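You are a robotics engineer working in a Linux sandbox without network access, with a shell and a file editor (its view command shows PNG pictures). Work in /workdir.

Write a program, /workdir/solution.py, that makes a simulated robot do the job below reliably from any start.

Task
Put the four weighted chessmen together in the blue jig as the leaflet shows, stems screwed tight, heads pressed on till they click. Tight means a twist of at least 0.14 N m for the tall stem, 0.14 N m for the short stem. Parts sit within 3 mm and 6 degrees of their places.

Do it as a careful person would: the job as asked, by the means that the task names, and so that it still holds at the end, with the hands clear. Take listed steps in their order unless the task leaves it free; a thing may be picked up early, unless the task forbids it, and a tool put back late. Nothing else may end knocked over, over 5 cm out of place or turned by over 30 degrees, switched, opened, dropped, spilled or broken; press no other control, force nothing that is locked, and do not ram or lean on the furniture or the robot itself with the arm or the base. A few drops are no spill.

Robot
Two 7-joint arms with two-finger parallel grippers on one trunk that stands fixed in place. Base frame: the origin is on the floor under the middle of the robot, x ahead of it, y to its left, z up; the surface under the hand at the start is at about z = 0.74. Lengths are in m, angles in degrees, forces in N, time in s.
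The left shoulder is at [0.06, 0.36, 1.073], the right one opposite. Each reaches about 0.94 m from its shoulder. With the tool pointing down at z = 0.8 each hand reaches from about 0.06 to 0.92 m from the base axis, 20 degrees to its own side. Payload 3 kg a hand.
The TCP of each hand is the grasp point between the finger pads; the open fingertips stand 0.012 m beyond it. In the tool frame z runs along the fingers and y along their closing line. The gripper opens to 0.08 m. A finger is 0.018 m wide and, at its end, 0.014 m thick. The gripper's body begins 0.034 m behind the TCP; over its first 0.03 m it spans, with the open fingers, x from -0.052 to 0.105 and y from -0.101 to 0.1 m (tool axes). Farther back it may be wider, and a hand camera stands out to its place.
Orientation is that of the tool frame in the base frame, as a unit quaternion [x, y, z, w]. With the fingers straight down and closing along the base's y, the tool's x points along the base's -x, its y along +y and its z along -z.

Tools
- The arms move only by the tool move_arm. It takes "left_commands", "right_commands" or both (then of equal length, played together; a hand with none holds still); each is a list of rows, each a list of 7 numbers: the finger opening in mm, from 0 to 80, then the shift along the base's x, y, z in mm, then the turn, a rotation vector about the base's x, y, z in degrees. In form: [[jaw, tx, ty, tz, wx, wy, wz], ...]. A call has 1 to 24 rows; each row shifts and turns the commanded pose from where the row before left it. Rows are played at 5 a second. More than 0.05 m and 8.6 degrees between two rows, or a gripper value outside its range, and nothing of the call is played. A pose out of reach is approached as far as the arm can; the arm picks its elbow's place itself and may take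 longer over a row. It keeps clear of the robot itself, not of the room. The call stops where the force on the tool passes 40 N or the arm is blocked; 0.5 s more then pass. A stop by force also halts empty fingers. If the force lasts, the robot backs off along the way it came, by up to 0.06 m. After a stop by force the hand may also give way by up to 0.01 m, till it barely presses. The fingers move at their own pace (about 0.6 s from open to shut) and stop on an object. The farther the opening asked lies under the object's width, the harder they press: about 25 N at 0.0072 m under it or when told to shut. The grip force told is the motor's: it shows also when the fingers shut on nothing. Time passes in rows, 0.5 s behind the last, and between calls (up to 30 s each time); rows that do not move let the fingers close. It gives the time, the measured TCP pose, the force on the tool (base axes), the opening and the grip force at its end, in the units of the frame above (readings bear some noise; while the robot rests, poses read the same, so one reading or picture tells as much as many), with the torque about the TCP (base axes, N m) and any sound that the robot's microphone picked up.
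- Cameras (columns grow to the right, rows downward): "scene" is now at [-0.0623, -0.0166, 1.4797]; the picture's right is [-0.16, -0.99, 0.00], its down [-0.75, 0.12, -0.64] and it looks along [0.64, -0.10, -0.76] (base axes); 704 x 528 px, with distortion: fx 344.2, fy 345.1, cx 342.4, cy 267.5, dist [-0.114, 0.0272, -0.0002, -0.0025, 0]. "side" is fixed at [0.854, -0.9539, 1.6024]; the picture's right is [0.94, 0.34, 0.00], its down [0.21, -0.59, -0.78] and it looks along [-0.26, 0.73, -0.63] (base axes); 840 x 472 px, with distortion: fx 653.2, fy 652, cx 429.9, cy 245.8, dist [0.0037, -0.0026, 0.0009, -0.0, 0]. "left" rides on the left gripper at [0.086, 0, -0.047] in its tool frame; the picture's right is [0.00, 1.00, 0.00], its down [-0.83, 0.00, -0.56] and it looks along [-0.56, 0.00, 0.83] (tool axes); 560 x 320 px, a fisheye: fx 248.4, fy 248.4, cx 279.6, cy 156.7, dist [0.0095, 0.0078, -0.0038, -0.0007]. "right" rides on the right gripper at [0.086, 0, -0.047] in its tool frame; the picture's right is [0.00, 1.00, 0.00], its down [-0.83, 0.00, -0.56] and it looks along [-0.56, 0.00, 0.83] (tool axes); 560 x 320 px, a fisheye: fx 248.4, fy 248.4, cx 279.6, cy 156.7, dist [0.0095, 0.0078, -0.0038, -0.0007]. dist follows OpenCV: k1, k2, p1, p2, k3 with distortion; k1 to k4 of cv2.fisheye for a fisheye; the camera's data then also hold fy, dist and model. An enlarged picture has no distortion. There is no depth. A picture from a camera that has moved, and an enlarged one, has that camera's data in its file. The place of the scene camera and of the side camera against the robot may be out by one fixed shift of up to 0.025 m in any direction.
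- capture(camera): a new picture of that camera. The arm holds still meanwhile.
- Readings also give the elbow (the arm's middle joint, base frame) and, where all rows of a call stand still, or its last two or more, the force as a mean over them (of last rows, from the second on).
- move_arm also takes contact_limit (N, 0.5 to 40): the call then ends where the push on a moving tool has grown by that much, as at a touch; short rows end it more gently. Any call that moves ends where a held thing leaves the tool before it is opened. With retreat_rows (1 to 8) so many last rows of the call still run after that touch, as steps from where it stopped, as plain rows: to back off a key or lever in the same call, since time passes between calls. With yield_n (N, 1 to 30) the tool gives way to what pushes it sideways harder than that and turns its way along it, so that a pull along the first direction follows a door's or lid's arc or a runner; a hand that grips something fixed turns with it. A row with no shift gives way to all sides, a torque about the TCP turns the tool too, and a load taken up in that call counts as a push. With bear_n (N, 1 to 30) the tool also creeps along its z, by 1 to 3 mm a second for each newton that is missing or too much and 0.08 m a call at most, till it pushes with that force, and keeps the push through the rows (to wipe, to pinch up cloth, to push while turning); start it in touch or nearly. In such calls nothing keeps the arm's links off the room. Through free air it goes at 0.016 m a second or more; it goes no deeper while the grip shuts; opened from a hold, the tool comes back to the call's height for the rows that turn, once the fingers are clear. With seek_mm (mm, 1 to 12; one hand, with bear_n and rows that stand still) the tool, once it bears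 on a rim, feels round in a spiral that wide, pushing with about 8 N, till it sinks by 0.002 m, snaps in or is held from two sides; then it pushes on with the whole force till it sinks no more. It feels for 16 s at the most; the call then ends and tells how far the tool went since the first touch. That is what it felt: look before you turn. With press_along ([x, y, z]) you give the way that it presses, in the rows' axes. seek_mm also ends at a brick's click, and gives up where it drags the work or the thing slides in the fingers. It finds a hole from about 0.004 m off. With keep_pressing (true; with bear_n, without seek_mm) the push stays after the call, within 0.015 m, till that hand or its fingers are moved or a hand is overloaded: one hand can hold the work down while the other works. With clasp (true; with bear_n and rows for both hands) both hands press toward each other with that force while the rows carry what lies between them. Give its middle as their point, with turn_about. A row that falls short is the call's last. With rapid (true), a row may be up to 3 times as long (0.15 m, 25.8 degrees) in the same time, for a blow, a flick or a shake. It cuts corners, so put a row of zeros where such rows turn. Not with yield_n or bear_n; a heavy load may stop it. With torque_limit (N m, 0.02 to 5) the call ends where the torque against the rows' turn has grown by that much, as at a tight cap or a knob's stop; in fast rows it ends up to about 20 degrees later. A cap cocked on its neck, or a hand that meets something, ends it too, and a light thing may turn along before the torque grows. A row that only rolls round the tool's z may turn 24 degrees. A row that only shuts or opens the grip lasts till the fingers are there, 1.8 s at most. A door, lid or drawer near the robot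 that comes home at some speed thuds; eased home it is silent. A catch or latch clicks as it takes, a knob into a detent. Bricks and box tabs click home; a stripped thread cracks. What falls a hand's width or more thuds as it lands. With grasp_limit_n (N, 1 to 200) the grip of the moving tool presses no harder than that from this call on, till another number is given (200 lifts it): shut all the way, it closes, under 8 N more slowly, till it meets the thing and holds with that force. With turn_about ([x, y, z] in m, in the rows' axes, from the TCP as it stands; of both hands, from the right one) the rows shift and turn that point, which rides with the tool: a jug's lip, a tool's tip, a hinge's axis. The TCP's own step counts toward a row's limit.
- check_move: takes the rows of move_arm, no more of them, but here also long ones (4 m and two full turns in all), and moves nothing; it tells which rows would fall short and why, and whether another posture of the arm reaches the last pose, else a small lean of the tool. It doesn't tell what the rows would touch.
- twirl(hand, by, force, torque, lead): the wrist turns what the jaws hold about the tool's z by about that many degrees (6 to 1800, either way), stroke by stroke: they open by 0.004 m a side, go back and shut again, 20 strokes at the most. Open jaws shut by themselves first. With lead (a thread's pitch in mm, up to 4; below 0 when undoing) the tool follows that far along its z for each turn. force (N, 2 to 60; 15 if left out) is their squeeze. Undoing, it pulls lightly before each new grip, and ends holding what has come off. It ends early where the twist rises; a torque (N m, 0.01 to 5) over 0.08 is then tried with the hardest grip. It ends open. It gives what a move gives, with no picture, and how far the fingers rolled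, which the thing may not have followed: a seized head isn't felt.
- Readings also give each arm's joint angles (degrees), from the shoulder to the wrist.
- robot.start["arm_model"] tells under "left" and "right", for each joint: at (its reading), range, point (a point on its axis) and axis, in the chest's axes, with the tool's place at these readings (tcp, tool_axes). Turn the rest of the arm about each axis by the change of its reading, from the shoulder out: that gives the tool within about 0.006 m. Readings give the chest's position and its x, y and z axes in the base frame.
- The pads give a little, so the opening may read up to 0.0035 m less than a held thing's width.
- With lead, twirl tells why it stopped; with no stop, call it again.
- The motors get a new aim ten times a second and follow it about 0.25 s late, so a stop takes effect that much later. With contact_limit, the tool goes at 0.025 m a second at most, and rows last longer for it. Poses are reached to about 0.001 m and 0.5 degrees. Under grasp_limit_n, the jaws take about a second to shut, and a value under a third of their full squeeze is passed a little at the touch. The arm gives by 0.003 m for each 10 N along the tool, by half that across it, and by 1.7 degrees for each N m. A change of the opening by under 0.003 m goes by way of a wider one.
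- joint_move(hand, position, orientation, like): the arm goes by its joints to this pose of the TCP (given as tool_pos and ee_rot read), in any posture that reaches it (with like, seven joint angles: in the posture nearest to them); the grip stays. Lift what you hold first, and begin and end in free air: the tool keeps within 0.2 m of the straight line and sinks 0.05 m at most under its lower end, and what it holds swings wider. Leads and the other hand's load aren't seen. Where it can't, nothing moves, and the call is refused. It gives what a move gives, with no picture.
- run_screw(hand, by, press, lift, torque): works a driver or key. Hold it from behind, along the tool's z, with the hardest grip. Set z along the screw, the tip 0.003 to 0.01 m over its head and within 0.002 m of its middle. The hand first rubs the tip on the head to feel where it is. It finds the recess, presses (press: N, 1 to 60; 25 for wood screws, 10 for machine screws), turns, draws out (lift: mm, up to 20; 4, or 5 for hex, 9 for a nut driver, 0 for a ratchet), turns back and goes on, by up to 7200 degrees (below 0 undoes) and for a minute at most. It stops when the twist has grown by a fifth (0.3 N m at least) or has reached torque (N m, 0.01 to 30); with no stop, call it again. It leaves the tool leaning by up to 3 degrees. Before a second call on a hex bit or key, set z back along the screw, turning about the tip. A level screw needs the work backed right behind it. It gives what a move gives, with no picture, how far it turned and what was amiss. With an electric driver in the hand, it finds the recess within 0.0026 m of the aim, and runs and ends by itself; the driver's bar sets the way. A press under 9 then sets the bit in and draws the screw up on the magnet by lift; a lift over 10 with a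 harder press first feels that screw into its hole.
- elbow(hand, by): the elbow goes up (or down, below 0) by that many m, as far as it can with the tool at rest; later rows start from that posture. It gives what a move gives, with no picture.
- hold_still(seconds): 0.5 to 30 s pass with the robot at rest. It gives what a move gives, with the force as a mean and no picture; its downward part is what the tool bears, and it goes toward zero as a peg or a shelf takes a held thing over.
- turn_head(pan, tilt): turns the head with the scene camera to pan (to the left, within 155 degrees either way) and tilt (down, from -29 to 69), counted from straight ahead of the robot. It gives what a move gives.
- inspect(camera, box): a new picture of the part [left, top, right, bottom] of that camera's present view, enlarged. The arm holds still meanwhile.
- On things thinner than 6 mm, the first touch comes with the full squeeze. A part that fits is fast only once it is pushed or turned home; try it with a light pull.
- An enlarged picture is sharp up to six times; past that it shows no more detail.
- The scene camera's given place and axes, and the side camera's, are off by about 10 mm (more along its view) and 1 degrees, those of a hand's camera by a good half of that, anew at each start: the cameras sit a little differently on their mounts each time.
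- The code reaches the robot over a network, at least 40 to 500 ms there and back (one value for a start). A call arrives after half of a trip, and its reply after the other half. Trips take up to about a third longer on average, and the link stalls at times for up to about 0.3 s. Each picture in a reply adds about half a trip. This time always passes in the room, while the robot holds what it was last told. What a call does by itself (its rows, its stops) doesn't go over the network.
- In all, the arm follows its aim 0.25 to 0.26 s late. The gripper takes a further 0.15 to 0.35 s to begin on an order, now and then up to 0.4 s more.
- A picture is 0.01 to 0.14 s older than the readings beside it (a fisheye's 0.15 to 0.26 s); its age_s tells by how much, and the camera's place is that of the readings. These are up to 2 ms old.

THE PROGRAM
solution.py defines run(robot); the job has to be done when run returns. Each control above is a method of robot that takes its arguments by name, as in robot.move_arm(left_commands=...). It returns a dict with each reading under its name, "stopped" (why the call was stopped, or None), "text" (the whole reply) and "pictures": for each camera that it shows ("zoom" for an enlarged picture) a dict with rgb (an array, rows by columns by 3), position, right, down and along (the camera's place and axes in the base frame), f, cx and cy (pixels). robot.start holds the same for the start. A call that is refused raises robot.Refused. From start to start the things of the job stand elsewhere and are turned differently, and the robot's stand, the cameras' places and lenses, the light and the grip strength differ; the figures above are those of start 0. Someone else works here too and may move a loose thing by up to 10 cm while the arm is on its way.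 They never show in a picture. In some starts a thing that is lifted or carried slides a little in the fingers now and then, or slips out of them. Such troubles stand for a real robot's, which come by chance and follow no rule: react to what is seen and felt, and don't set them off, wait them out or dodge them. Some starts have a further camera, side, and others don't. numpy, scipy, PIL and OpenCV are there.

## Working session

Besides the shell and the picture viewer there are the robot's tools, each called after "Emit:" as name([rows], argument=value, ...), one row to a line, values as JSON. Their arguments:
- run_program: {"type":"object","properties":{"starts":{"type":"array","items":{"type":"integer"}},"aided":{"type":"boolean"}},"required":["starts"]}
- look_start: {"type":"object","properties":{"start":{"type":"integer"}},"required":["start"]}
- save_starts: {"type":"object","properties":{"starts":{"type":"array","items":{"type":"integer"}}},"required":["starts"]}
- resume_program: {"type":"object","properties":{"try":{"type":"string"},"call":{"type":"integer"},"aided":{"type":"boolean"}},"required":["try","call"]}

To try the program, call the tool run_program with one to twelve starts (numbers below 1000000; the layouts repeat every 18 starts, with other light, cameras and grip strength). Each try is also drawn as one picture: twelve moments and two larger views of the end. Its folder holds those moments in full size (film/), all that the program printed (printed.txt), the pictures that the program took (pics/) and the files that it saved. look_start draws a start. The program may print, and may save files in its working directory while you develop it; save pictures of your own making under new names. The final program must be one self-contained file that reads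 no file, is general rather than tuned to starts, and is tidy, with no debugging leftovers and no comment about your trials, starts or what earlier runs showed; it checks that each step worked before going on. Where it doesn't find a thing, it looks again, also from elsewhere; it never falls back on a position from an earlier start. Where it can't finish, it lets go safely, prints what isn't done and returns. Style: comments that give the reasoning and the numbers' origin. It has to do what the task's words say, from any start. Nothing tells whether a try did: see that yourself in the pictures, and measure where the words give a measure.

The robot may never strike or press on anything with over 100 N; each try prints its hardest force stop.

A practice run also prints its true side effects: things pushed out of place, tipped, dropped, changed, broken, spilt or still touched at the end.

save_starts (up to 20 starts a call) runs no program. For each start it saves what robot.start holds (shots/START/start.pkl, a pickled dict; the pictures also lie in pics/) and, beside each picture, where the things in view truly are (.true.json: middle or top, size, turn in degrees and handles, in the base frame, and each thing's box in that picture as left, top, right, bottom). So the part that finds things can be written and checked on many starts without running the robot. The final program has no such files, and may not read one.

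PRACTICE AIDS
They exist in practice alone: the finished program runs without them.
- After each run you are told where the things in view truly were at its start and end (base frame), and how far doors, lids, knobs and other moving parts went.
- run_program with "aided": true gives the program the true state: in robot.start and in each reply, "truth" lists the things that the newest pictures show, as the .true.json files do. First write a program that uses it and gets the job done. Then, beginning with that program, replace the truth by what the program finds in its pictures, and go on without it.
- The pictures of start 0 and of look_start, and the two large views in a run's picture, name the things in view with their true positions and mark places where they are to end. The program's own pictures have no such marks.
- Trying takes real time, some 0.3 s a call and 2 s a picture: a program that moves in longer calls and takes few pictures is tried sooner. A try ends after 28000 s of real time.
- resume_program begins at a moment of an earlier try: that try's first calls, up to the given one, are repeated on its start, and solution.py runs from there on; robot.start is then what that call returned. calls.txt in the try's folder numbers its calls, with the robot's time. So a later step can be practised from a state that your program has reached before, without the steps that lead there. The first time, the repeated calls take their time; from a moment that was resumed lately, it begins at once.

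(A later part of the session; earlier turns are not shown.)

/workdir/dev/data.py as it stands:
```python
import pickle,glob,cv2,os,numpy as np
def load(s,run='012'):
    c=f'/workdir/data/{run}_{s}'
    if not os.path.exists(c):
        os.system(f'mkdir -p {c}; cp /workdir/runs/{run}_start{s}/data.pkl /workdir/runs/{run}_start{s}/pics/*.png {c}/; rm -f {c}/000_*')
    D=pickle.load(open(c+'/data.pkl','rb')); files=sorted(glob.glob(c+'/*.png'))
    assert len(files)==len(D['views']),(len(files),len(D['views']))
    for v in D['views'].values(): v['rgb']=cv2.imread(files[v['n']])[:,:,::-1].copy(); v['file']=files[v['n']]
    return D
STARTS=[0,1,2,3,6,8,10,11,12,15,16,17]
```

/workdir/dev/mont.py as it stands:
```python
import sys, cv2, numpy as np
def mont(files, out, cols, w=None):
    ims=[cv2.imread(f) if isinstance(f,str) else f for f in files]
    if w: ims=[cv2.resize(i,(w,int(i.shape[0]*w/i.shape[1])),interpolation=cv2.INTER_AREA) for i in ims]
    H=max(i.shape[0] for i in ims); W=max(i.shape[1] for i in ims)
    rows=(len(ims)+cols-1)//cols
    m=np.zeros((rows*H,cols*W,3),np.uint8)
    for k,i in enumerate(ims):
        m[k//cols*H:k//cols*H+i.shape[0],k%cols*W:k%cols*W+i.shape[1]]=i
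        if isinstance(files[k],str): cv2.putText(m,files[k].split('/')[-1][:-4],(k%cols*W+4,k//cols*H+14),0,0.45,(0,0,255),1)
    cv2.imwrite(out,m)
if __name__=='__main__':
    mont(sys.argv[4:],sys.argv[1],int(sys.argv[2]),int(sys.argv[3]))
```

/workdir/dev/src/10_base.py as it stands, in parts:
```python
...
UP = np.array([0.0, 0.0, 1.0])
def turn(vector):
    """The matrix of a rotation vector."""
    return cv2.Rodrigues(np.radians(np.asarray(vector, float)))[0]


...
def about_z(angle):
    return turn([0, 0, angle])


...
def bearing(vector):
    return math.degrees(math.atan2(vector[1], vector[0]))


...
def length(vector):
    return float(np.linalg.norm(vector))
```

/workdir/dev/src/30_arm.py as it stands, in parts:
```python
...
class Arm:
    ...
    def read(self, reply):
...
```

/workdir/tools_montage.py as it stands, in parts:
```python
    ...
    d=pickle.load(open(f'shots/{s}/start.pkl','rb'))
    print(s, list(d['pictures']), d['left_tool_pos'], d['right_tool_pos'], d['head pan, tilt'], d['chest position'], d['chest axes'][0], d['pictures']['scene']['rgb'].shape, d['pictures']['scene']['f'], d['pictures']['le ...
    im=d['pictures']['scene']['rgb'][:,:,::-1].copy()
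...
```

View /workdir/pics/a.png

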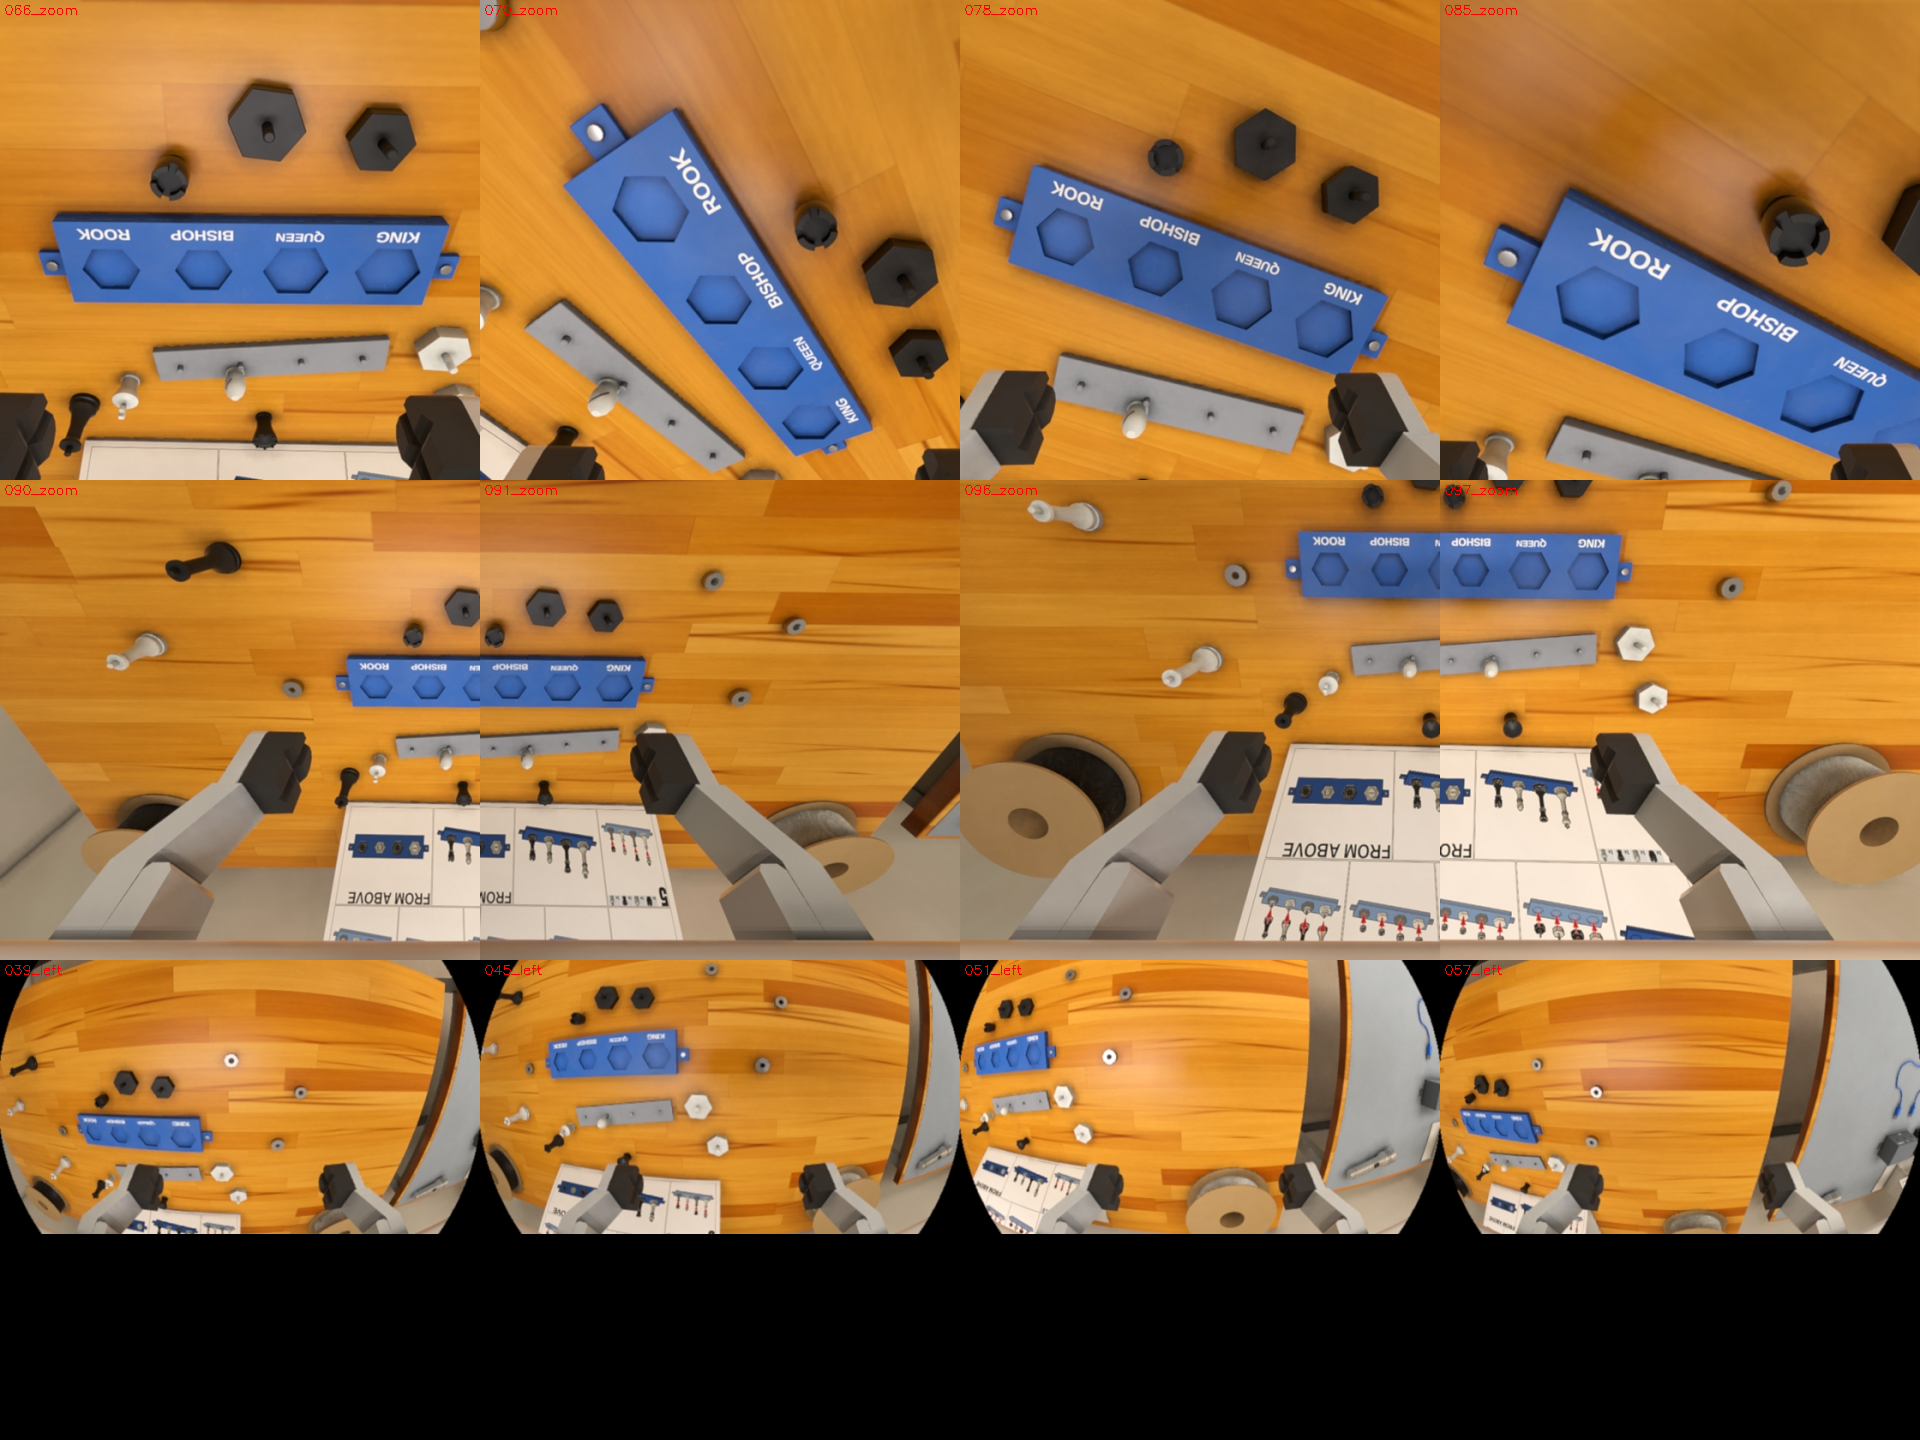

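View /workdir/pics/b.png

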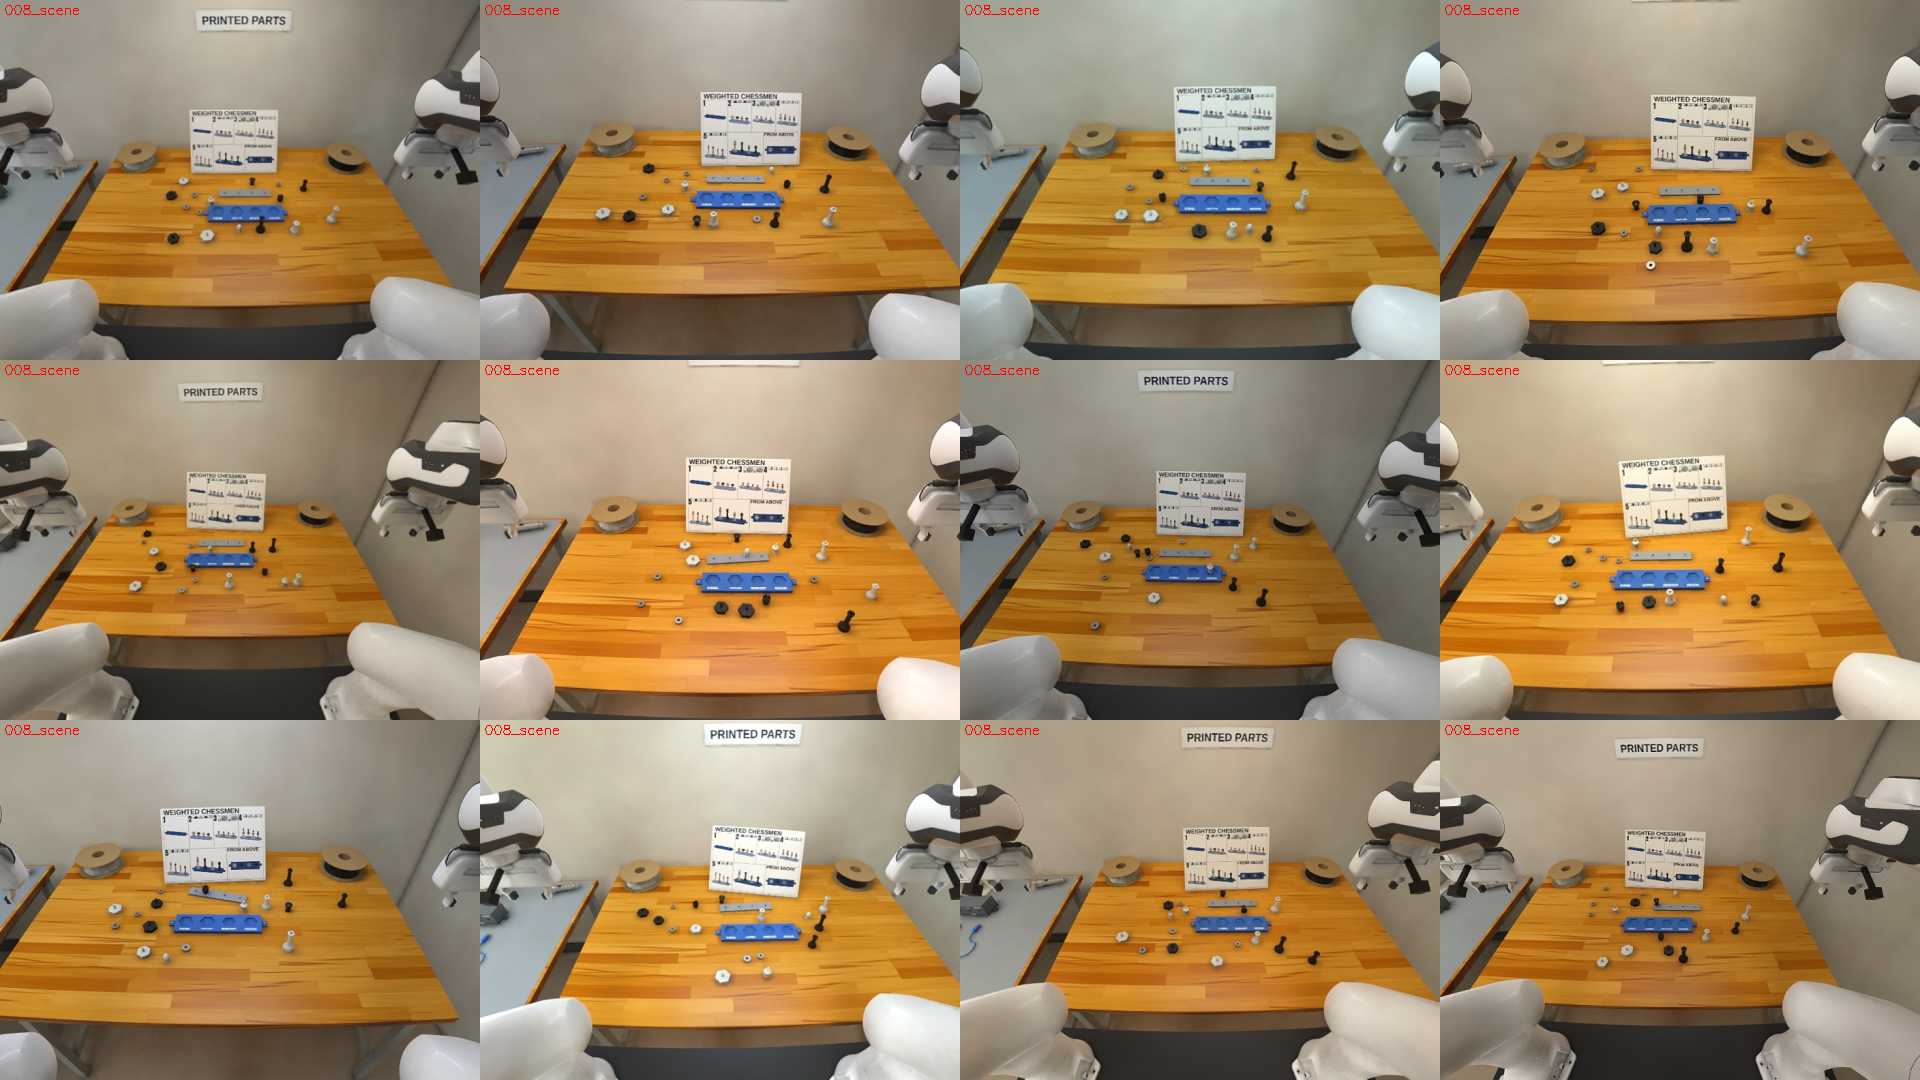

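```bash
cd /workdir && cat > dev/src/15_shapes.py <<'E'


# ---------------------------------------------------------------------------------------------------------
# The things of the job. Sizes were measured in enlarged pictures of the parts. A shape is a list of convex
# pieces, each given by its corners; z is the part's axis and z = 0 its underside.

def lathe(*rings, sides=24, centre=(0.0, 0.0)):
    """A convex piece turned from (radius, height) pairs."""
    angles = np.arange(sides) * 2 * math.pi / sides
    return np.vstack([np.c_[centre[0] + r * np.cos(angles), centre[1] + r * np.sin(angles), np.full(sides, z)]
                      for r, z in rings])


def block(xs, ys, zs):
    return np.array(list(itertools.product(xs, ys, zs)), float)


def hexagon(flats, *heights):
    return lathe(*[(flats / math.sqrt(3), z) for z in heights], sides=6)


def foot_shape(flats):
    return [hexagon(flats, 0, 14), lathe((3.9, 14), (3.9, 34), sides=12)]


def stem_shape(rim, waist, collar):
    return [lathe((rim, 0), (rim, 5), (rim - 1.5, 6.2)), lathe((rim - 1.5, 6), (rim - 1.5, 11.3), waist[0]),
            lathe(*waist), lathe(waist[1], (7.5, 31)), lathe((7.5, 31), (7.5, collar - 7)),
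            lathe((7.5, collar - 7), (11, collar - 3), (11, collar)),
            lathe((3.35, collar), (3.35, collar + 8), sides=12)]


def ring_of(count, radius, start=0.0):
    return [about_z(start + i * 360 / count)[:2, 0] * radius for i in range(count)]


NECK = [lathe((10, 0), (10, 3), (8.5, 4.2)), lathe((8.5, 4), (8.5, 13.5))]
MERLON = np.array([(r * math.cos(a), r * math.sin(a), z) for z in (22, 28) for r, half in ((13, 0.55), (9.5, 0.46))
                   for a in np.linspace(-half, half, 5)])


class Kind:
    """A sort of part: its shape, where the fingers take it, and after what turn it looks the same."""

    def __init__(self, name, pieces, grip_at, grip_width, middle, period=0, shown=None):
        self.name, self.pieces, self.period = name, pieces, period
        self.role = name.split()[-1]
        self.grip_at, self.grip_width, self.middle = grip_at, grip_width, middle
        self.shown = shown or pieces
        self.corners = np.vstack(pieces)
        self.height = self.corners[:, 2].max()
        self.radius = np.hypot(*self.corners[:, :2].T).max()


def weight_kind(name, width):
    # Polished steel mirrors the table in its side, so only the top face shows a dependable outline.
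    return Kind(name, [lathe((width / 2, 0), (width / 2, 10))], 14.0, width, 5,
                shown=[lathe((width / 2, 10), sides=36)])


LARGE_FOOT = Kind('large foot', foot_shape(46), 18.5, 46, 8, 60)
SMALL_FOOT = Kind('small foot', foot_shape(40), 18.5, 40, 8, 60)
LARGE_WEIGHT = weight_kind('large weight', 28)
SMALL_WEIGHT = weight_kind('small weight', 23)
TALL_STEM = Kind('tall stem', stem_shape(19, [(12.5, 17.5), (9, 25)], 73), 56, 15, 30)
SHORT_STEM = Kind('short stem', stem_shape(16.5, [(10.4, 16.5), (8.4, 24)], 53), 42, 15, 22)
KING = Kind('king head', NECK + [lathe((8.5, 13.5), (13, 26), (13, 28), (7, 31)),
                                 block((-2.25, 2.25), (-2.25, 2.25), (31, 46)),
                                 block((-7, 7), (-2.25, 2.25), (37, 42))], 24, 26, 19, 180)
QUEEN = Kind('queen head', NECK + [lathe((8.5, 13.5), (14, 28), (14, 30)), lathe((6, 30), (4, 32), (0.1, 33))]
             + [lathe((1.7, 30), (1.7, 31.5), (0.8, 32.5), sides=6, centre=c) for c in ring_of(8, 11.7)],
             24, 28, 19, 45)
BISHOP = Kind('bishop head', [NECK[0], lathe((8.5, 4), (8.5, 10)),
                              lathe((8.5, 10), (10.2, 16), (10, 22), (7, 29), (3.5, 32))], 20, 20.4, 16)
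ROOK = Kind('rook head', [lathe((10, 0), (10, 6)), lathe((10, 6), (13, 10), (13, 22))]
            + [MERLON @ about_z(45 + 90 * i).T for i in range(4)], 19, 26, 14, 90)
RACK = Kind('grey rack', [block((-95, 95), (-20, 20), (0, 8))], 0, 0, 4, 180)

# The jig's x runs along its row of pockets from the rook to the king, its y from the back to the labels.
JIG = Kind('blue jig', [block((-152, 152), (-36, 46), (0, 13))], 0, 0, 6, 360)
JIG_TABS = [block((side * 152, side * 172), (-12, 12), (0, 10)) for side in (-1, 1)]
POCKET_FLOOR, POCKET_PLAY = 8.0, 1.2

# The leaflet's chessmen: the pocket's place along the jig, the colour, and the parts from the bottom up.
CHESSMEN = {
    'rook': (-114, 'black', (SMALL_FOOT, SMALL_WEIGHT, SHORT_STEM, ROOK)),
    'bishop': (-38, 'white', (SMALL_FOOT, SMALL_WEIGHT, SHORT_STEM, BISHOP)),
    'queen': (38, 'black', (LARGE_FOOT, LARGE_WEIGHT, TALL_STEM, QUEEN)),
    'king': (114, 'white', (LARGE_FOOT, LARGE_WEIGHT, TALL_STEM, KING)),
}


class Thing:
    """A part, the rack or the jig, where it is believed to be; `score` is how much of its outline was seen."""

    def __init__(self, kind, tone, at, axes, score=0.0):
        self.kind, self.tone, self.score = kind, tone, score
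        self.at, self.axes = np.array(at, float), np.array(axes, float)

    def __str__(self):
        return f'{self.tone} {self.kind.name}'

    def moved(self, at=None, axes=None):
        return Thing(self.kind, self.tone, self.at if at is None else at, self.axes if axes is None else axes)

    def place(self, points):
        return np.asarray(points, float) @ self.axes.T + self.at

    def local(self, points):
        return (points - self.at) @ self.axes

    @property
    def centre(self):
        return self.at + self.axes[:, 2] * self.kind.middle

    @property
    def tilt(self):
        return math.degrees(math.acos(np.clip(self.axes[2, 2], -1, 1)))

    @property
    def yaw(self):
        return bearing(self.axes[:, 0])
E
cat > dev/src/20_vision.py <<'E'


# ---------------------------------------------------------------------------------------------------------
# Seeing: outlines of the known shapes are laid on the edges in the pictures.

class View:
    """A picture with its camera. `mount` corrects the camera's given place and axes, in the camera's own axes."""

    def __init__(self, picture, camera, mount):
        self.lens, self.camera, self.layers = picture, camera, {}
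        self.size = np.array(picture['rgb'].shape[1::-1])
        u, _, vt = np.linalg.svd([picture['right'], picture['down'], picture['along']])
        self.given = np.array(picture['position']) * 1000, (u @ vt).T
        self.correct(mount)

    def correct(self, mount):
        self.eye = self.given[0] + self.given[1] @ mount[:3]
        self.axes = self.given[1] @ turn(mount[3:])

    def project(self, points):
        lens = self.lens
        seen = (points - self.eye) @ self.axes
        xy = seen[..., :2] / np.maximum(seen[..., 2:], 1e-3)
        r2 = (xy ** 2).sum(-1, keepdims=True)
        if lens.get('model') == 'fisheye':
            r = np.sqrt(r2) + 1e-9
            angle = np.arctan(r)
            xy = xy * angle * np.polyval([*lens['dist'][::-1], 1], angle ** 2) / r
        elif lens.get('model'):
            k1, k2, p1, p2, k3 = lens['dist']
            xy = (xy * np.polyval([k3, k2, k1, 1], r2) + 2 * xy * (xy @ [p2, p1])[..., None] + r2 * [p2, p1])
        return xy * [lens['f'], lens.get('fy', lens['f'])] + [lens['cx'], lens['cy']]

    def sharpness(self, point):
        """Pixels for each mm at that point."""
        return self.lens['f'] / length(point - self.eye)

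    def shows(self, point, margin=0.0):
        return not np.isnan(self.sample('steel', point + np.array([[margin, 0, 0], [-margin, 0, 0],
                                                                   [0, margin, 0], [0, -margin, 0]]))).any()

    def layer(self, name):
        """Each tone has a measure that rises from a thing of that tone to the wood or the jig around it."""
        if name not in self.layers:
            rgb = cv2.GaussianBlur(self.lens['rgb'].astype(np.float32), (0, 0), 0.6)
            red, _, blue = cv2.split(rgb)
            high, low = rgb.max(2), rgb.min(2)
            self.layers = {'black': high, 'white': high - 1.35 * low, 'steel': high - low, 'blue': red - blue,
                           'pocket': 3 * blue, 'warmth': (red - blue) / (red + blue + 20)}
            if self.lens.get('model') == 'fisheye':
                # The fingers fill the bottom of a hand's picture, and the lens leaves its corners black.
                rows, columns = np.indices(high.shape)
                off_axis = np.hypot(columns - self.lens['cx'], rows - self.lens['cy']) / self.lens['f']
                for layer in self.layers.values():
                    layer[(rows > self.lens['cy'] + 0.27 * self.lens['f']) | (off_axis > 1.0)] = np.nan
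        return self.layers[name]

    def lookup(self, name, pixels):
        flat = np.clip(pixels, -9, 9999).astype(np.float32).reshape(-1, pixels.shape[-2], 2)
        values = cv2.remap(self.layer(name), flat, None, cv2.INTER_LINEAR, borderValue=np.nan)
        return values.reshape(pixels.shape[:-1])

    def sample(self, name, points):
        return self.lookup(name, self.project(points))


def unit(vectors):
    return vectors / (np.linalg.norm(vectors, axis=-1, keepdims=True) + 1e-9)


def outline(pieces, eye, spacing):
    """Points on the outline of a union of convex pieces as seen from `eye`, and the outward normals there."""
    middle = np.vstack(pieces).mean(0)
    ahead = unit(middle - eye)
    across = unit(np.cross(ahead, UP + [0.01, 0.02, 0]))
    axes = np.c_[across, np.cross(ahead, across), ahead]

    def flatten(points):
        seen = (points - eye) @ axes
        return seen[:, :2] / seen[:, 2:] * length(middle - eye)

    hulls, points, tangents = [], [], []
    for piece in pieces:
        flat = flatten(piece).astype(np.float32)
        loop = cv2.convexHull(flat, returnPoints=False)[:, 0]
        hulls.append(flat[loop])
        loop = np.r_[loop, loop[0]]
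        run = np.r_[0, np.cumsum(np.linalg.norm(np.diff(flat[loop], axis=0), axis=1))]
        marks = np.arange(spacing / 2, run[-1], spacing)
        side = np.searchsorted(run, marks) - 1
        edge = piece[loop[side + 1]] - piece[loop[side]]
        points.append(piece[loop[side]] + edge * ((marks - run[side]) / (run[side + 1] - run[side]))[:, None])
        tangents.append(edge)
    points = np.vstack(points)
    normals = unit(np.cross(np.vstack(tangents), points - eye))
    if len(pieces) > 1:
        # A point is on the union's outline if half a mm farther out no piece covers the view.
        low = np.vstack(hulls).min(0) - 2
        cover = np.zeros(((np.vstack(hulls).max(0) - low + 2) * 5).astype(int)[::-1], np.uint8)
        for hull in hulls:
            cv2.fillConvexPoly(cover, np.rint((hull - low) * 5).astype(np.int32), 1)
        column, row = np.rint((flatten(points + 0.5 * normals) - low) * 5).astype(int).T
        free = cover[row, column] == 0
        points, normals = points[free], normals[free]
    return points, normals


def outline_of(thing, view, spacing=None):
    spacing = spacing or max(0.8, 2.0 / view.sharpness(thing.at), thing.kind.radius / 40)
    return outline([thing.place(piece) for piece in thing.kind.shown], view.eye, spacing)


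def find_edges(view, layer, points, normals, reach):
    """For each outline point, how far out (mm) the layer rises most steeply, and a weight from 0 to 1 for that.

    Points outside the picture get the weight NaN."""
    pixel = 1 / view.sharpness(points.mean(0))
    step = max(pixel / 2, reach / 24)
    span = max(1, round(max(pixel, 0.25) / step))
    count = math.ceil(max(reach, 1.5 * pixel) / step)
    offsets = np.arange(-count - span, count + span + 1) * step
    start = view.project(points)
    pixels = start[:, None] + (view.project(points + normals) - start)[:, None] * offsets[:, None]
    profile = view.lookup(layer, pixels)
    rise = profile[:, 2 * span:] - profile[:, :-2 * span]
    unseen = np.isnan(rise).any(1)
    rise[unseen] = 0
    best = (rise * (1 - 0.4 * np.linspace(-1, 1, rise.shape[1]) ** 2))[:, 1:-1].argmax(1) + 1
    before, peak, after = (rise[np.arange(len(best)), best + k] for k in (-1, 0, 1))
    fraction = np.clip((after - before) / (2 * np.maximum(2 * peak - before - after, 1e-3)), -1, 1)
    weight = np.clip((peak - 8) / 25, 0, 1)
    return offsets[best + span] + fraction * step, np.where(unseen, np.nan, weight)


def solve_robustly(rows, misses, weights, noise, prior_rows, prior_misses):
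    """Least squares in which edges that belong to something else lose their say."""
    change = np.zeros(rows.shape[1])
    for widen in (3.0, 2.0, 1.3, 1.0, 1.0):
        say = weights / (1 + ((rows @ change - misses) / (noise * widen)) ** 2) ** 2 / noise ** 2
        normal = (rows * say[:, None]).T
        change = np.linalg.solve(normal @ rows + prior_rows.T @ prior_rows,
                                 normal @ misses + prior_rows.T @ prior_misses)
    return change


def motion_rows(points, normals, pivot):
    """How far each outline point moves along its normal for a shift (mm) and a turn (degrees) about `pivot`."""
    return np.c_[normals, np.radians(np.cross(points - pivot, normals))]


def fit(thing, views, slack, reaches=(3.0, 1.5, 1.0), frame=np.eye(3)):
    """The thing moved so that its outline lies on the pictures' edges, with its score.

    `slack` is how far it may be expected to shift (mm) and turn (degrees) along the axes of `frame`."""
    views = [view for view in views if view.shows(thing.centre)]
    fitted, total = thing.moved(), np.zeros(6)
    if not views:
        return fitted
    prior = np.kron(np.eye(2), frame.T) / np.array(slack)[:, None]
    for reach in reaches:
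        found = []
        for view in views:
            points, normals = outline_of(fitted, view)
            misses, weights = find_edges(view, thing.tone, points, normals, reach)
            noise = math.hypot(0.12, 0.4 / view.sharpness(thing.at), reach / 6)
            found.append(np.c_[motion_rows(points, normals, fitted.centre), misses, weights, 0 * misses + noise])
        found = np.vstack(found)
        found = found[~np.isnan(found[:, 7])]
        if len(found) < 10:
            return thing.moved()
        rows, (misses, weights, noise) = found[:, :6], found[:, 6:].T
        # Neighbouring points share their errors, so they count for a quarter each.
        change = solve_robustly(rows, misses, weights / 4, noise, prior, -prior @ total)
        total += change
        centre, fitted.axes = fitted.centre + change[:3], turn(change[3:]) @ fitted.axes
        fitted.at = centre - fitted.axes[:, 2] * thing.kind.middle
        fitted.score = float(np.mean(weights * np.exp(-((rows @ change - misses) / (noise + 0.3)) ** 2)))
    return fitted


def pocket_rims(jig, eye):
    points, normals = [], []
    for along, _, kinds in CHESSMEN.values():
        corners = jig.place(hexagon(kinds[0].grip_width + POCKET_PLAY, JIG.height) + [along, 0, 0])
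        for a, b in zip(corners, np.roll(corners, -1, 0)):
            points.append(a + (b - a) * np.linspace(0.15, 0.85, 6)[:, None])
            normals.append(unit(np.cross(b - a, eye - points[-1])))
    return np.vstack(points), np.vstack(normals)


def calibrate(jig, views, mounts):
    """Finds the jig, the table's height and each camera's true mount from the jig's edges in all these views.

    A wrong mount moves the jig differently in views with different wrist turns, which tells the two apart."""
    cameras = sorted({view.camera for view in views})
    doubt = np.r_[50, 50, 3, 0.01, 0.01, 10, np.tile([12, 12, 12, 1, 1, 1], len(cameras))]
    total = np.r_[np.zeros(6), np.concatenate([mounts[camera] for camera in cameras])]
    for reach in (40, 25, 12, 6, 3, 1.5, 1, 1):
        found = []
        for view in views:
            view.correct(mounts[view.camera])
            edges = [('blue', *outline_of(jig, view))]
            if reach <= 3:
                edges.append(('pocket', *pocket_rims(jig, view.eye)))
            for layer, points, normals in edges:
                misses, weights = find_edges(view, layer, points, normals, reach)
                rows = np.zeros((len(points), len(total)))
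                rows[:, :6] = motion_rows(points, normals, jig.at)
                first = 6 + 6 * cameras.index(view.camera)
                rows[:, first:first + 6] = -motion_rows(points, normals, view.eye) @ np.kron(np.eye(2), view.axes)
                noise = math.hypot(0.1, 0.25 / view.sharpness(jig.at), reach / 8)
                found.append(np.c_[rows, misses, weights, 0 * misses + noise])
        found = np.vstack(found)
        found = found[~np.isnan(found[:, -2])]
        rows, (misses, weights, noise) = found[:, :-3], found[:, -3:].T
        change = solve_robustly(rows, misses, weights / 4, noise, np.diag(1 / doubt), -total / doubt)
        total += change
        jig = jig.moved(jig.at + change[:3], about_z(change[5]) @ jig.axes)
        jig.score = float(np.mean(weights * (abs(rows @ change - misses) < 0.5)))
        for i, camera in enumerate(cameras):
            mounts[camera] = total[6 + 6 * i:12 + 6 * i].copy()
    for view in views:
        view.correct(mounts[view.camera])
    return jig


# The part of the table that the arms can reach, in cells of 2 mm.
CELL = 2.0
GRID = np.stack(np.meshgrid(np.arange(240, 1100, CELL), np.arange(-720, 720, CELL), [0.0], indexing='ij'), -1)[:, :, 0]


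def disc(width):
    return cv2.getStructuringElement(cv2.MORPH_ELLIPSE, (int(width / CELL) | 1,) * 2)


def spot_jig(view, table):
    """The jig's rough place: the largest blue patch of its shape on the table, or None."""
    blue = (view.sample('warmth', GRID + UP * (table + JIG.height)) < -0.25).astype(np.uint8)
    patches = cv2.findContours(cv2.morphologyEx(blue, cv2.MORPH_CLOSE, disc(14)), cv2.RETR_EXTERNAL,
                               cv2.CHAIN_APPROX_SIMPLE)[0]
    for patch in sorted(patches, key=cv2.contourArea, reverse=True)[:1]:
        middle, (a, b), angle = cv2.minAreaRect(GRID[patch[:, 0, 1], patch[:, 0, 0], :2].astype(np.float32))
        if 270 < max(a, b) < 390 and 60 < min(a, b) < 125:
            # The labels face the robot, which puts the king on its left.
            return Thing(JIG, 'blue', [*middle, table], about_z((angle if a > b else angle + 90) % 180))
    return None
E
cat > dev/lib.py <<'E'
import glob,sys
src=''.join(open(f).read() for f in sorted(glob.glob('/workdir/dev/src/*.py')))
open('/workdir/dev/_all.py','w').write(src)
sys.path.insert(0,'/workdir/dev')
from _all import *
from data import load,STARTS
from mont import mont
def draw(view,things,scale=1,crop=None,color=(0,255,0)):
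    im=cv2.resize(view.lens['rgb'][:,:,::-1],None,fx=scale,fy=scale,interpolation=cv2.INTER_CUBIC).copy()
    for t in things:
        if not view.shows(t.centre): continue
        for u in (view.project(outline_of(t,view)[0])+0.5)*scale-0.5: cv2.circle(im,(int(round(u[0])),int(round(u[1]))),0 if scale<3 else 1,color,-1)
    if crop is not None:
        c=(view.project(crop[0])*scale).astype(int); h=int(crop[1]*view.sharpness(crop[0])*scale)
        im=cv2.getRectSubPix(im,(2*h,2*h),(float(c[0]),float(c[1])))
    return im
def views_of(D,mounts):
    V={}
    for k,v in D['views'].items():
        cam=k.split('_')[0] if k.startswith(('left','right')) else 'scene'
        V[k]=View(v,cam,mounts[cam])
    return V
E
cat > dev/t1.py <<'E'
from lib import *
import time,pickle
np.set_printoptions(suppress=True,precision=2,linewidth=200)
out={}
for s in STARTS:
    D=load(s); mounts={c:np.zeros(6) for c in ('left','right','scene')}; V=views_of(D,mounts)
    t=time.time(); j0=spot_jig(V['scene'],740)
    j=calibrate(j0,[v for k,v in V.items() if 'cal' in k or k.startswith('tile')],mounts)
    print(s,'%.1fs'%(time.time()-t),j0.at,j.at,round(j.yaw,2),round(j.score,2),*mounts.values())
    sep=[]
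    for h in ('left','right'):
        m={c:np.zeros(6) for c in mounts}; jj=calibrate(j0,[v for k,v in V.items() if h+'_cal' in k],m); sep.append((jj.at-j.at,round(jj.yaw-j.yaw,2),sum(h+'_cal' in k for k in V)))
    print('     ',sep)
    out[s]=(j.at,j.axes,mounts)
pickle.dump(out,open('/workdir/data/cal012.pkl','wb'))
E
cd dev && python3 t1.py
```

```text
0 2.4s [587. -51. 740.] [594.07 -49.26 740.35] 89.86 0.9 [ 0.07 -1.41 -0.06 -0.23 -0.4   1.23] [ 2.51 -3.46  8.64  0.26 -0.01  0.04] [-2.49 12.11 15.67  0.64  0.01  0.21]
      [(array([-0.78, -0.2 ,  0.12]), 0.05, 5), (array([ 0.38, -0.01, -0.49]), 0.1, 5)]
1 1.3s [678.74 -87.   740.  ] [ 693.28 -100.2   740.47] 90.1 0.91 [-3.61 -0.75  1.75 -0.02  0.4  -0.18] [ 0.99 -5.73  0.3  -0.25  0.06 -0.14] [ 1.01 19.85 -3.42  1.3   0.49 -0.47]
      [(array([ 0.34, -0.62,  1.83]), -0.21, 4), (array([-0.08,  0.17, -0.56]), -0.19, 6)]
2 1.3s [ 663. -103.  740.] [643.31 -99.77 741.42] 89.99 0.9 [ 0.98 -7.14 -7.71 -0.21  0.14 -0.63] [-1.8  -2.35  2.29  0.37  0.6  -0.59] [ 4.3  27.44 -3.88  0.43 -0.42 -0.24]
      [(array([ 0.62, -0.12, -0.26]), -0.22, 4), (array([-0.24,  0.3 ,  0.02]), 0.04, 6)]
3 1.2s [608.31 -61.87 740.  ] [594.44 -49.01 741.21] 89.76 0.91 [ 0.81 -0.96  5.2  -0.19 -0.3   0.3 ] [ 0.57 -7.64  1.48  0.26  0.07  0.47] [-15.03  15.19  -2.07   0.15   0.18   1.12]
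      [(array([-0.31, -0.07,  0.8 ]), 0.18, 5), (array([ 0.23,  0.06, -0.46]), 0.11, 5)]
6 1.2s [651.  63. 740.] [644.52  49.58 741.19] 90.08 0.87 [-2.6   0.29  3.69  0.07  0.06 -0.25] [ 1.1   0.52  2.02  0.18 -0.04  0.2 ] [10.59 20.21 -9.42  0.64  0.05 -0.02]
      [(array([-0.  ,  0.1 , -0.01]), -0.01, 6), (array([-0.23, -0.75, -0.38]), -0.17, 4)]
8 1.3s [ 570. -110.  740.] [ 593.62 -100.26  740.92] 89.97 0.91 [-2.28 -1.09  0.68  0.47  0.43  0.24] [ 1.72  1.06  2.72  0.03  0.28 -0.38] [ 3.13 21.71  4.18  1.9  -0.94 -0.32]
      [(array([0.63, 0.2 , 0.38]), -0.04, 5), (array([-0.12, -0.05, -0.03]), -0.01, 6)]
10 1.3s [580.89  40.96 740.  ] [593.75  50.17 740.85] 89.99 0.9 [ 3.92  1.47  9.12 -0.15 -0.16  0.05] [ 3.38 -1.   -1.2  -0.4  -0.22  0.19] [-7.04 18.07 13.25  1.22 -0.31 -0.66]
      [(array([ 0.18, -0.02,  0.46]), -0.01, 5), (array([-0.19,  0.08, -0.42]), 0.04, 5)]
11 1.2s [583.16  48.03 740.  ] [593.42  49.85 740.7 ] 90.1 0.87 [-0.72 -2.02 10.23 -0.36 -0.13  0.02] [-4.77  0.67  2.13 -0.28 -0.17 -0.4 ] [ 5.01 12.13  7.    0.77 -0.45  0.37]
      [(array([ 0.41, -0.17,  0.09]), -0.2, 5), (array([-0.22,  0.14, -0.16]), 0.1, 5)]
12 1.2s [663.87  54.98 740.  ] [694.41  49.59 740.35] 90.07 0.9 [-4.22 -6.76 -1.88 -0.24  0.01 -0.25] [-7.84  0.79  7.21  0.03  0.03  0.36] [ 4.97  1.4  26.4   0.91 -0.04 -0.38]
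      [(array([-0.12,  0.11,  0.8 ]), -0.29, 6), (array([ 0.51, -0.64, -0.8 ]), 0.13, 4)]
15 1.3s [ 598.45 -181.97  740.  ] [ 594.51 -149.02  740.6 ] 89.89 0.89 [ 7.29 -2.34  2.1   0.5  -0.11 -0.12] [-4.6   1.22 -8.11 -0.17  0.45 -0.29] [-15.06  16.12  -6.96   0.58  -1.03   0.81]
      [(array([-0.65, -0.19,  0.9 ]), 0.18, 4), (array([ 0.19,  0.08, -0.03]), -0.07, 6)]
16 1.2s [ 630. -168.  740.] [ 593.09 -149.98  740.23] 90.09 0.93 [ 1.13  0.14 -9.38 -0.18  0.17 -0.61] [-2.26 -1.5  -3.94  0.14  0.02 -0.43] [ 6.19 24.29  6.03 -0.53 -0.97  0.25]
      [(array([ 1.09, -0.45,  0.8 ]), -0.17, 4), (array([-0.05,  0.11,  0.02]), -0.05, 6)]
17 1.2s [622.  74. 740.] [594.06  49.36 741.59] 90.12 0.97 [-2.41  2.37 12.08 -0.43  0.15  0.35] [-5.17  2.33  4.5   0.3   0.08  0.15] [18.68 15.34 -6.18 -0.57  0.04 -0.33]
      [(array([ 0.04,  0.09, -0.03]), -0.07, 6), (array([-0.6 , -0.16, -0.78]), -0.09, 4)]
```

```bash
cd /workdir/dev && cat > t2.py <<'E'
from lib import *
import time,pickle
np.set_printoptions(suppress=True,precision=2,linewidth=200)
cal=pickle.load(open('/workdir/data/cal012.pkl','rb'))
acc={}
for s in STARTS:
    D=load(s); at,ax,mounts=cal[s]; V=views_of(D,mounts); j=Thing(JIG,'blue',at,ax)
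    line=[]
    for k,v in V.items():
        if 'cal' not in k: continue
        P,N=outline_of(j,v); m,w=find_edges(v,'blue',P,N,1.5); P2,N2=pocket_rims(j,v.eye); m2,w2=find_edges(v,'pocket',P2,N2,1.5)
        L=j.local(P); 
        for p,mm,ww in zip(L,m,w):
            if ww>0.5:
                key=('end' if abs(p[0])>151.9 else 'front' if p[1]>0 else 'back')+('_top' if p[2]>12.9 else '_bot' if p[2]<0.1 else '_v')
                acc.setdefault(key,[]).append(mm)
        for p,n,mm,ww in zip(P2,N2,m2,w2):
            if ww>0.5: acc.setdefault('pk_far' if n[2]>0 else 'pk_near',[]).append(mm)
        P=np.vstack([P,P2]);N=np.vstack([N,N2]);m=np.r_[m,m2];w=np.r_[w,w2]; ok=w>0.3
        rows=(motion_rows(P,N,v.eye)@np.kron(np.eye(2),v.axes))[ok][:,3:]
        c=solve_robustly(rows,m[ok],w[ok],0.2,np.eye(3)*0.01,np.zeros(3))
        line.append(f"{k[0]}{k[-1]} {c} {np.median(abs(m[ok])):.2f}/{np.median(abs(rows@c-m[ok])):.2f}")
    if s in (0,2,17): print(s,'\n'.join(line))
for k,v in acc.items(): print(k,len(v),np.median(v).round(2),np.median(abs(v-np.median(v))).round(2))
D=load(17); at,ax,mounts=cal[17]; V=views_of(D,mounts); j=Thing(JIG,'blue',at,ax)
mont([draw(V[k],[j],2) for k in ('left_cal0','left_cal5')],'../pics/a.png',2,950)
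E
python3 t2.py
```

```text
0 l0 [0.02 0.03 0.  ] 0.18/0.13
l2 [-0.05 -0.05 -0.01] 0.19/0.15
l3 [ 0.03  0.03 -0.04] 0.23/0.19
l4 [-0.03 -0.01  0.04] 0.14/0.09
l5 [-0.   -0.02 -0.02] 0.08/0.09
r0 [ 0.    0.01 -0.05] 0.12/0.12
r1 [ 0.03 -0.03  0.04] 0.14/0.09
r3 [-0.04 -0.04 -0.02] 0.23/0.15
r4 [0.01 0.01 0.05] 0.12/0.09
r5 [-0.    0.05  0.02] 0.11/0.06
2 l0 [-0.01 -0.   -0.  ] 0.09/0.08
l2 [ 0.03  0.05 -0.02] 0.21/0.09
l4 [ 0.03 -0.07 -0.04] 0.21/0.10
l5 [-0.01 -0.02 -0.  ] 0.07/0.05
r0 [ 0.    0.01 -0.02] 0.12/0.10
r1 [0.01 0.01 0.04] 0.11/0.09
r2 [ 0.06 -0.09 -0.08] 0.32/0.13
r3 [-0.01  0.07  0.  ] 0.16/0.09
r4 [ 0.01 -0.05 -0.02] 0.11/0.09
r5 [-0.02  0.01 -0.01] 0.05/0.05
17 l0 [-0.    0.01 -0.02] 0.12/0.12
l1 [-0.01 -0.01 -0.  ] 0.10/0.09
l2 [ 0.01  0.01 -0.01] 0.11/0.09
l3 [-0.01 -0.04  0.04] 0.10/0.09
l4 [ 0.04  0.07 -0.07] 0.22/0.10
l5 [-0.    0.01  0.  ] 0.04/0.03
r0 [-0.   -0.05  0.02] 0.21/0.13
r1 [-0.03  0.04  0.  ] 0.11/0.05
r4 [ 0.01 -0.03  0.02] 0.13/0.10
r5 [ 0.   -0.01 -0.01] 0.06/0.05
end_v 380 -0.23 0.17
front_bot 7977 -0.15 0.16
end_top 3418 0.03 0.12
back_top 8440 -0.01 0.08
pk_near 7540 0.12 0.13
pk_far 9005 0.03 0.12
end_bot 234 -0.33 0.31
front_top 764 0.09 0.07
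```

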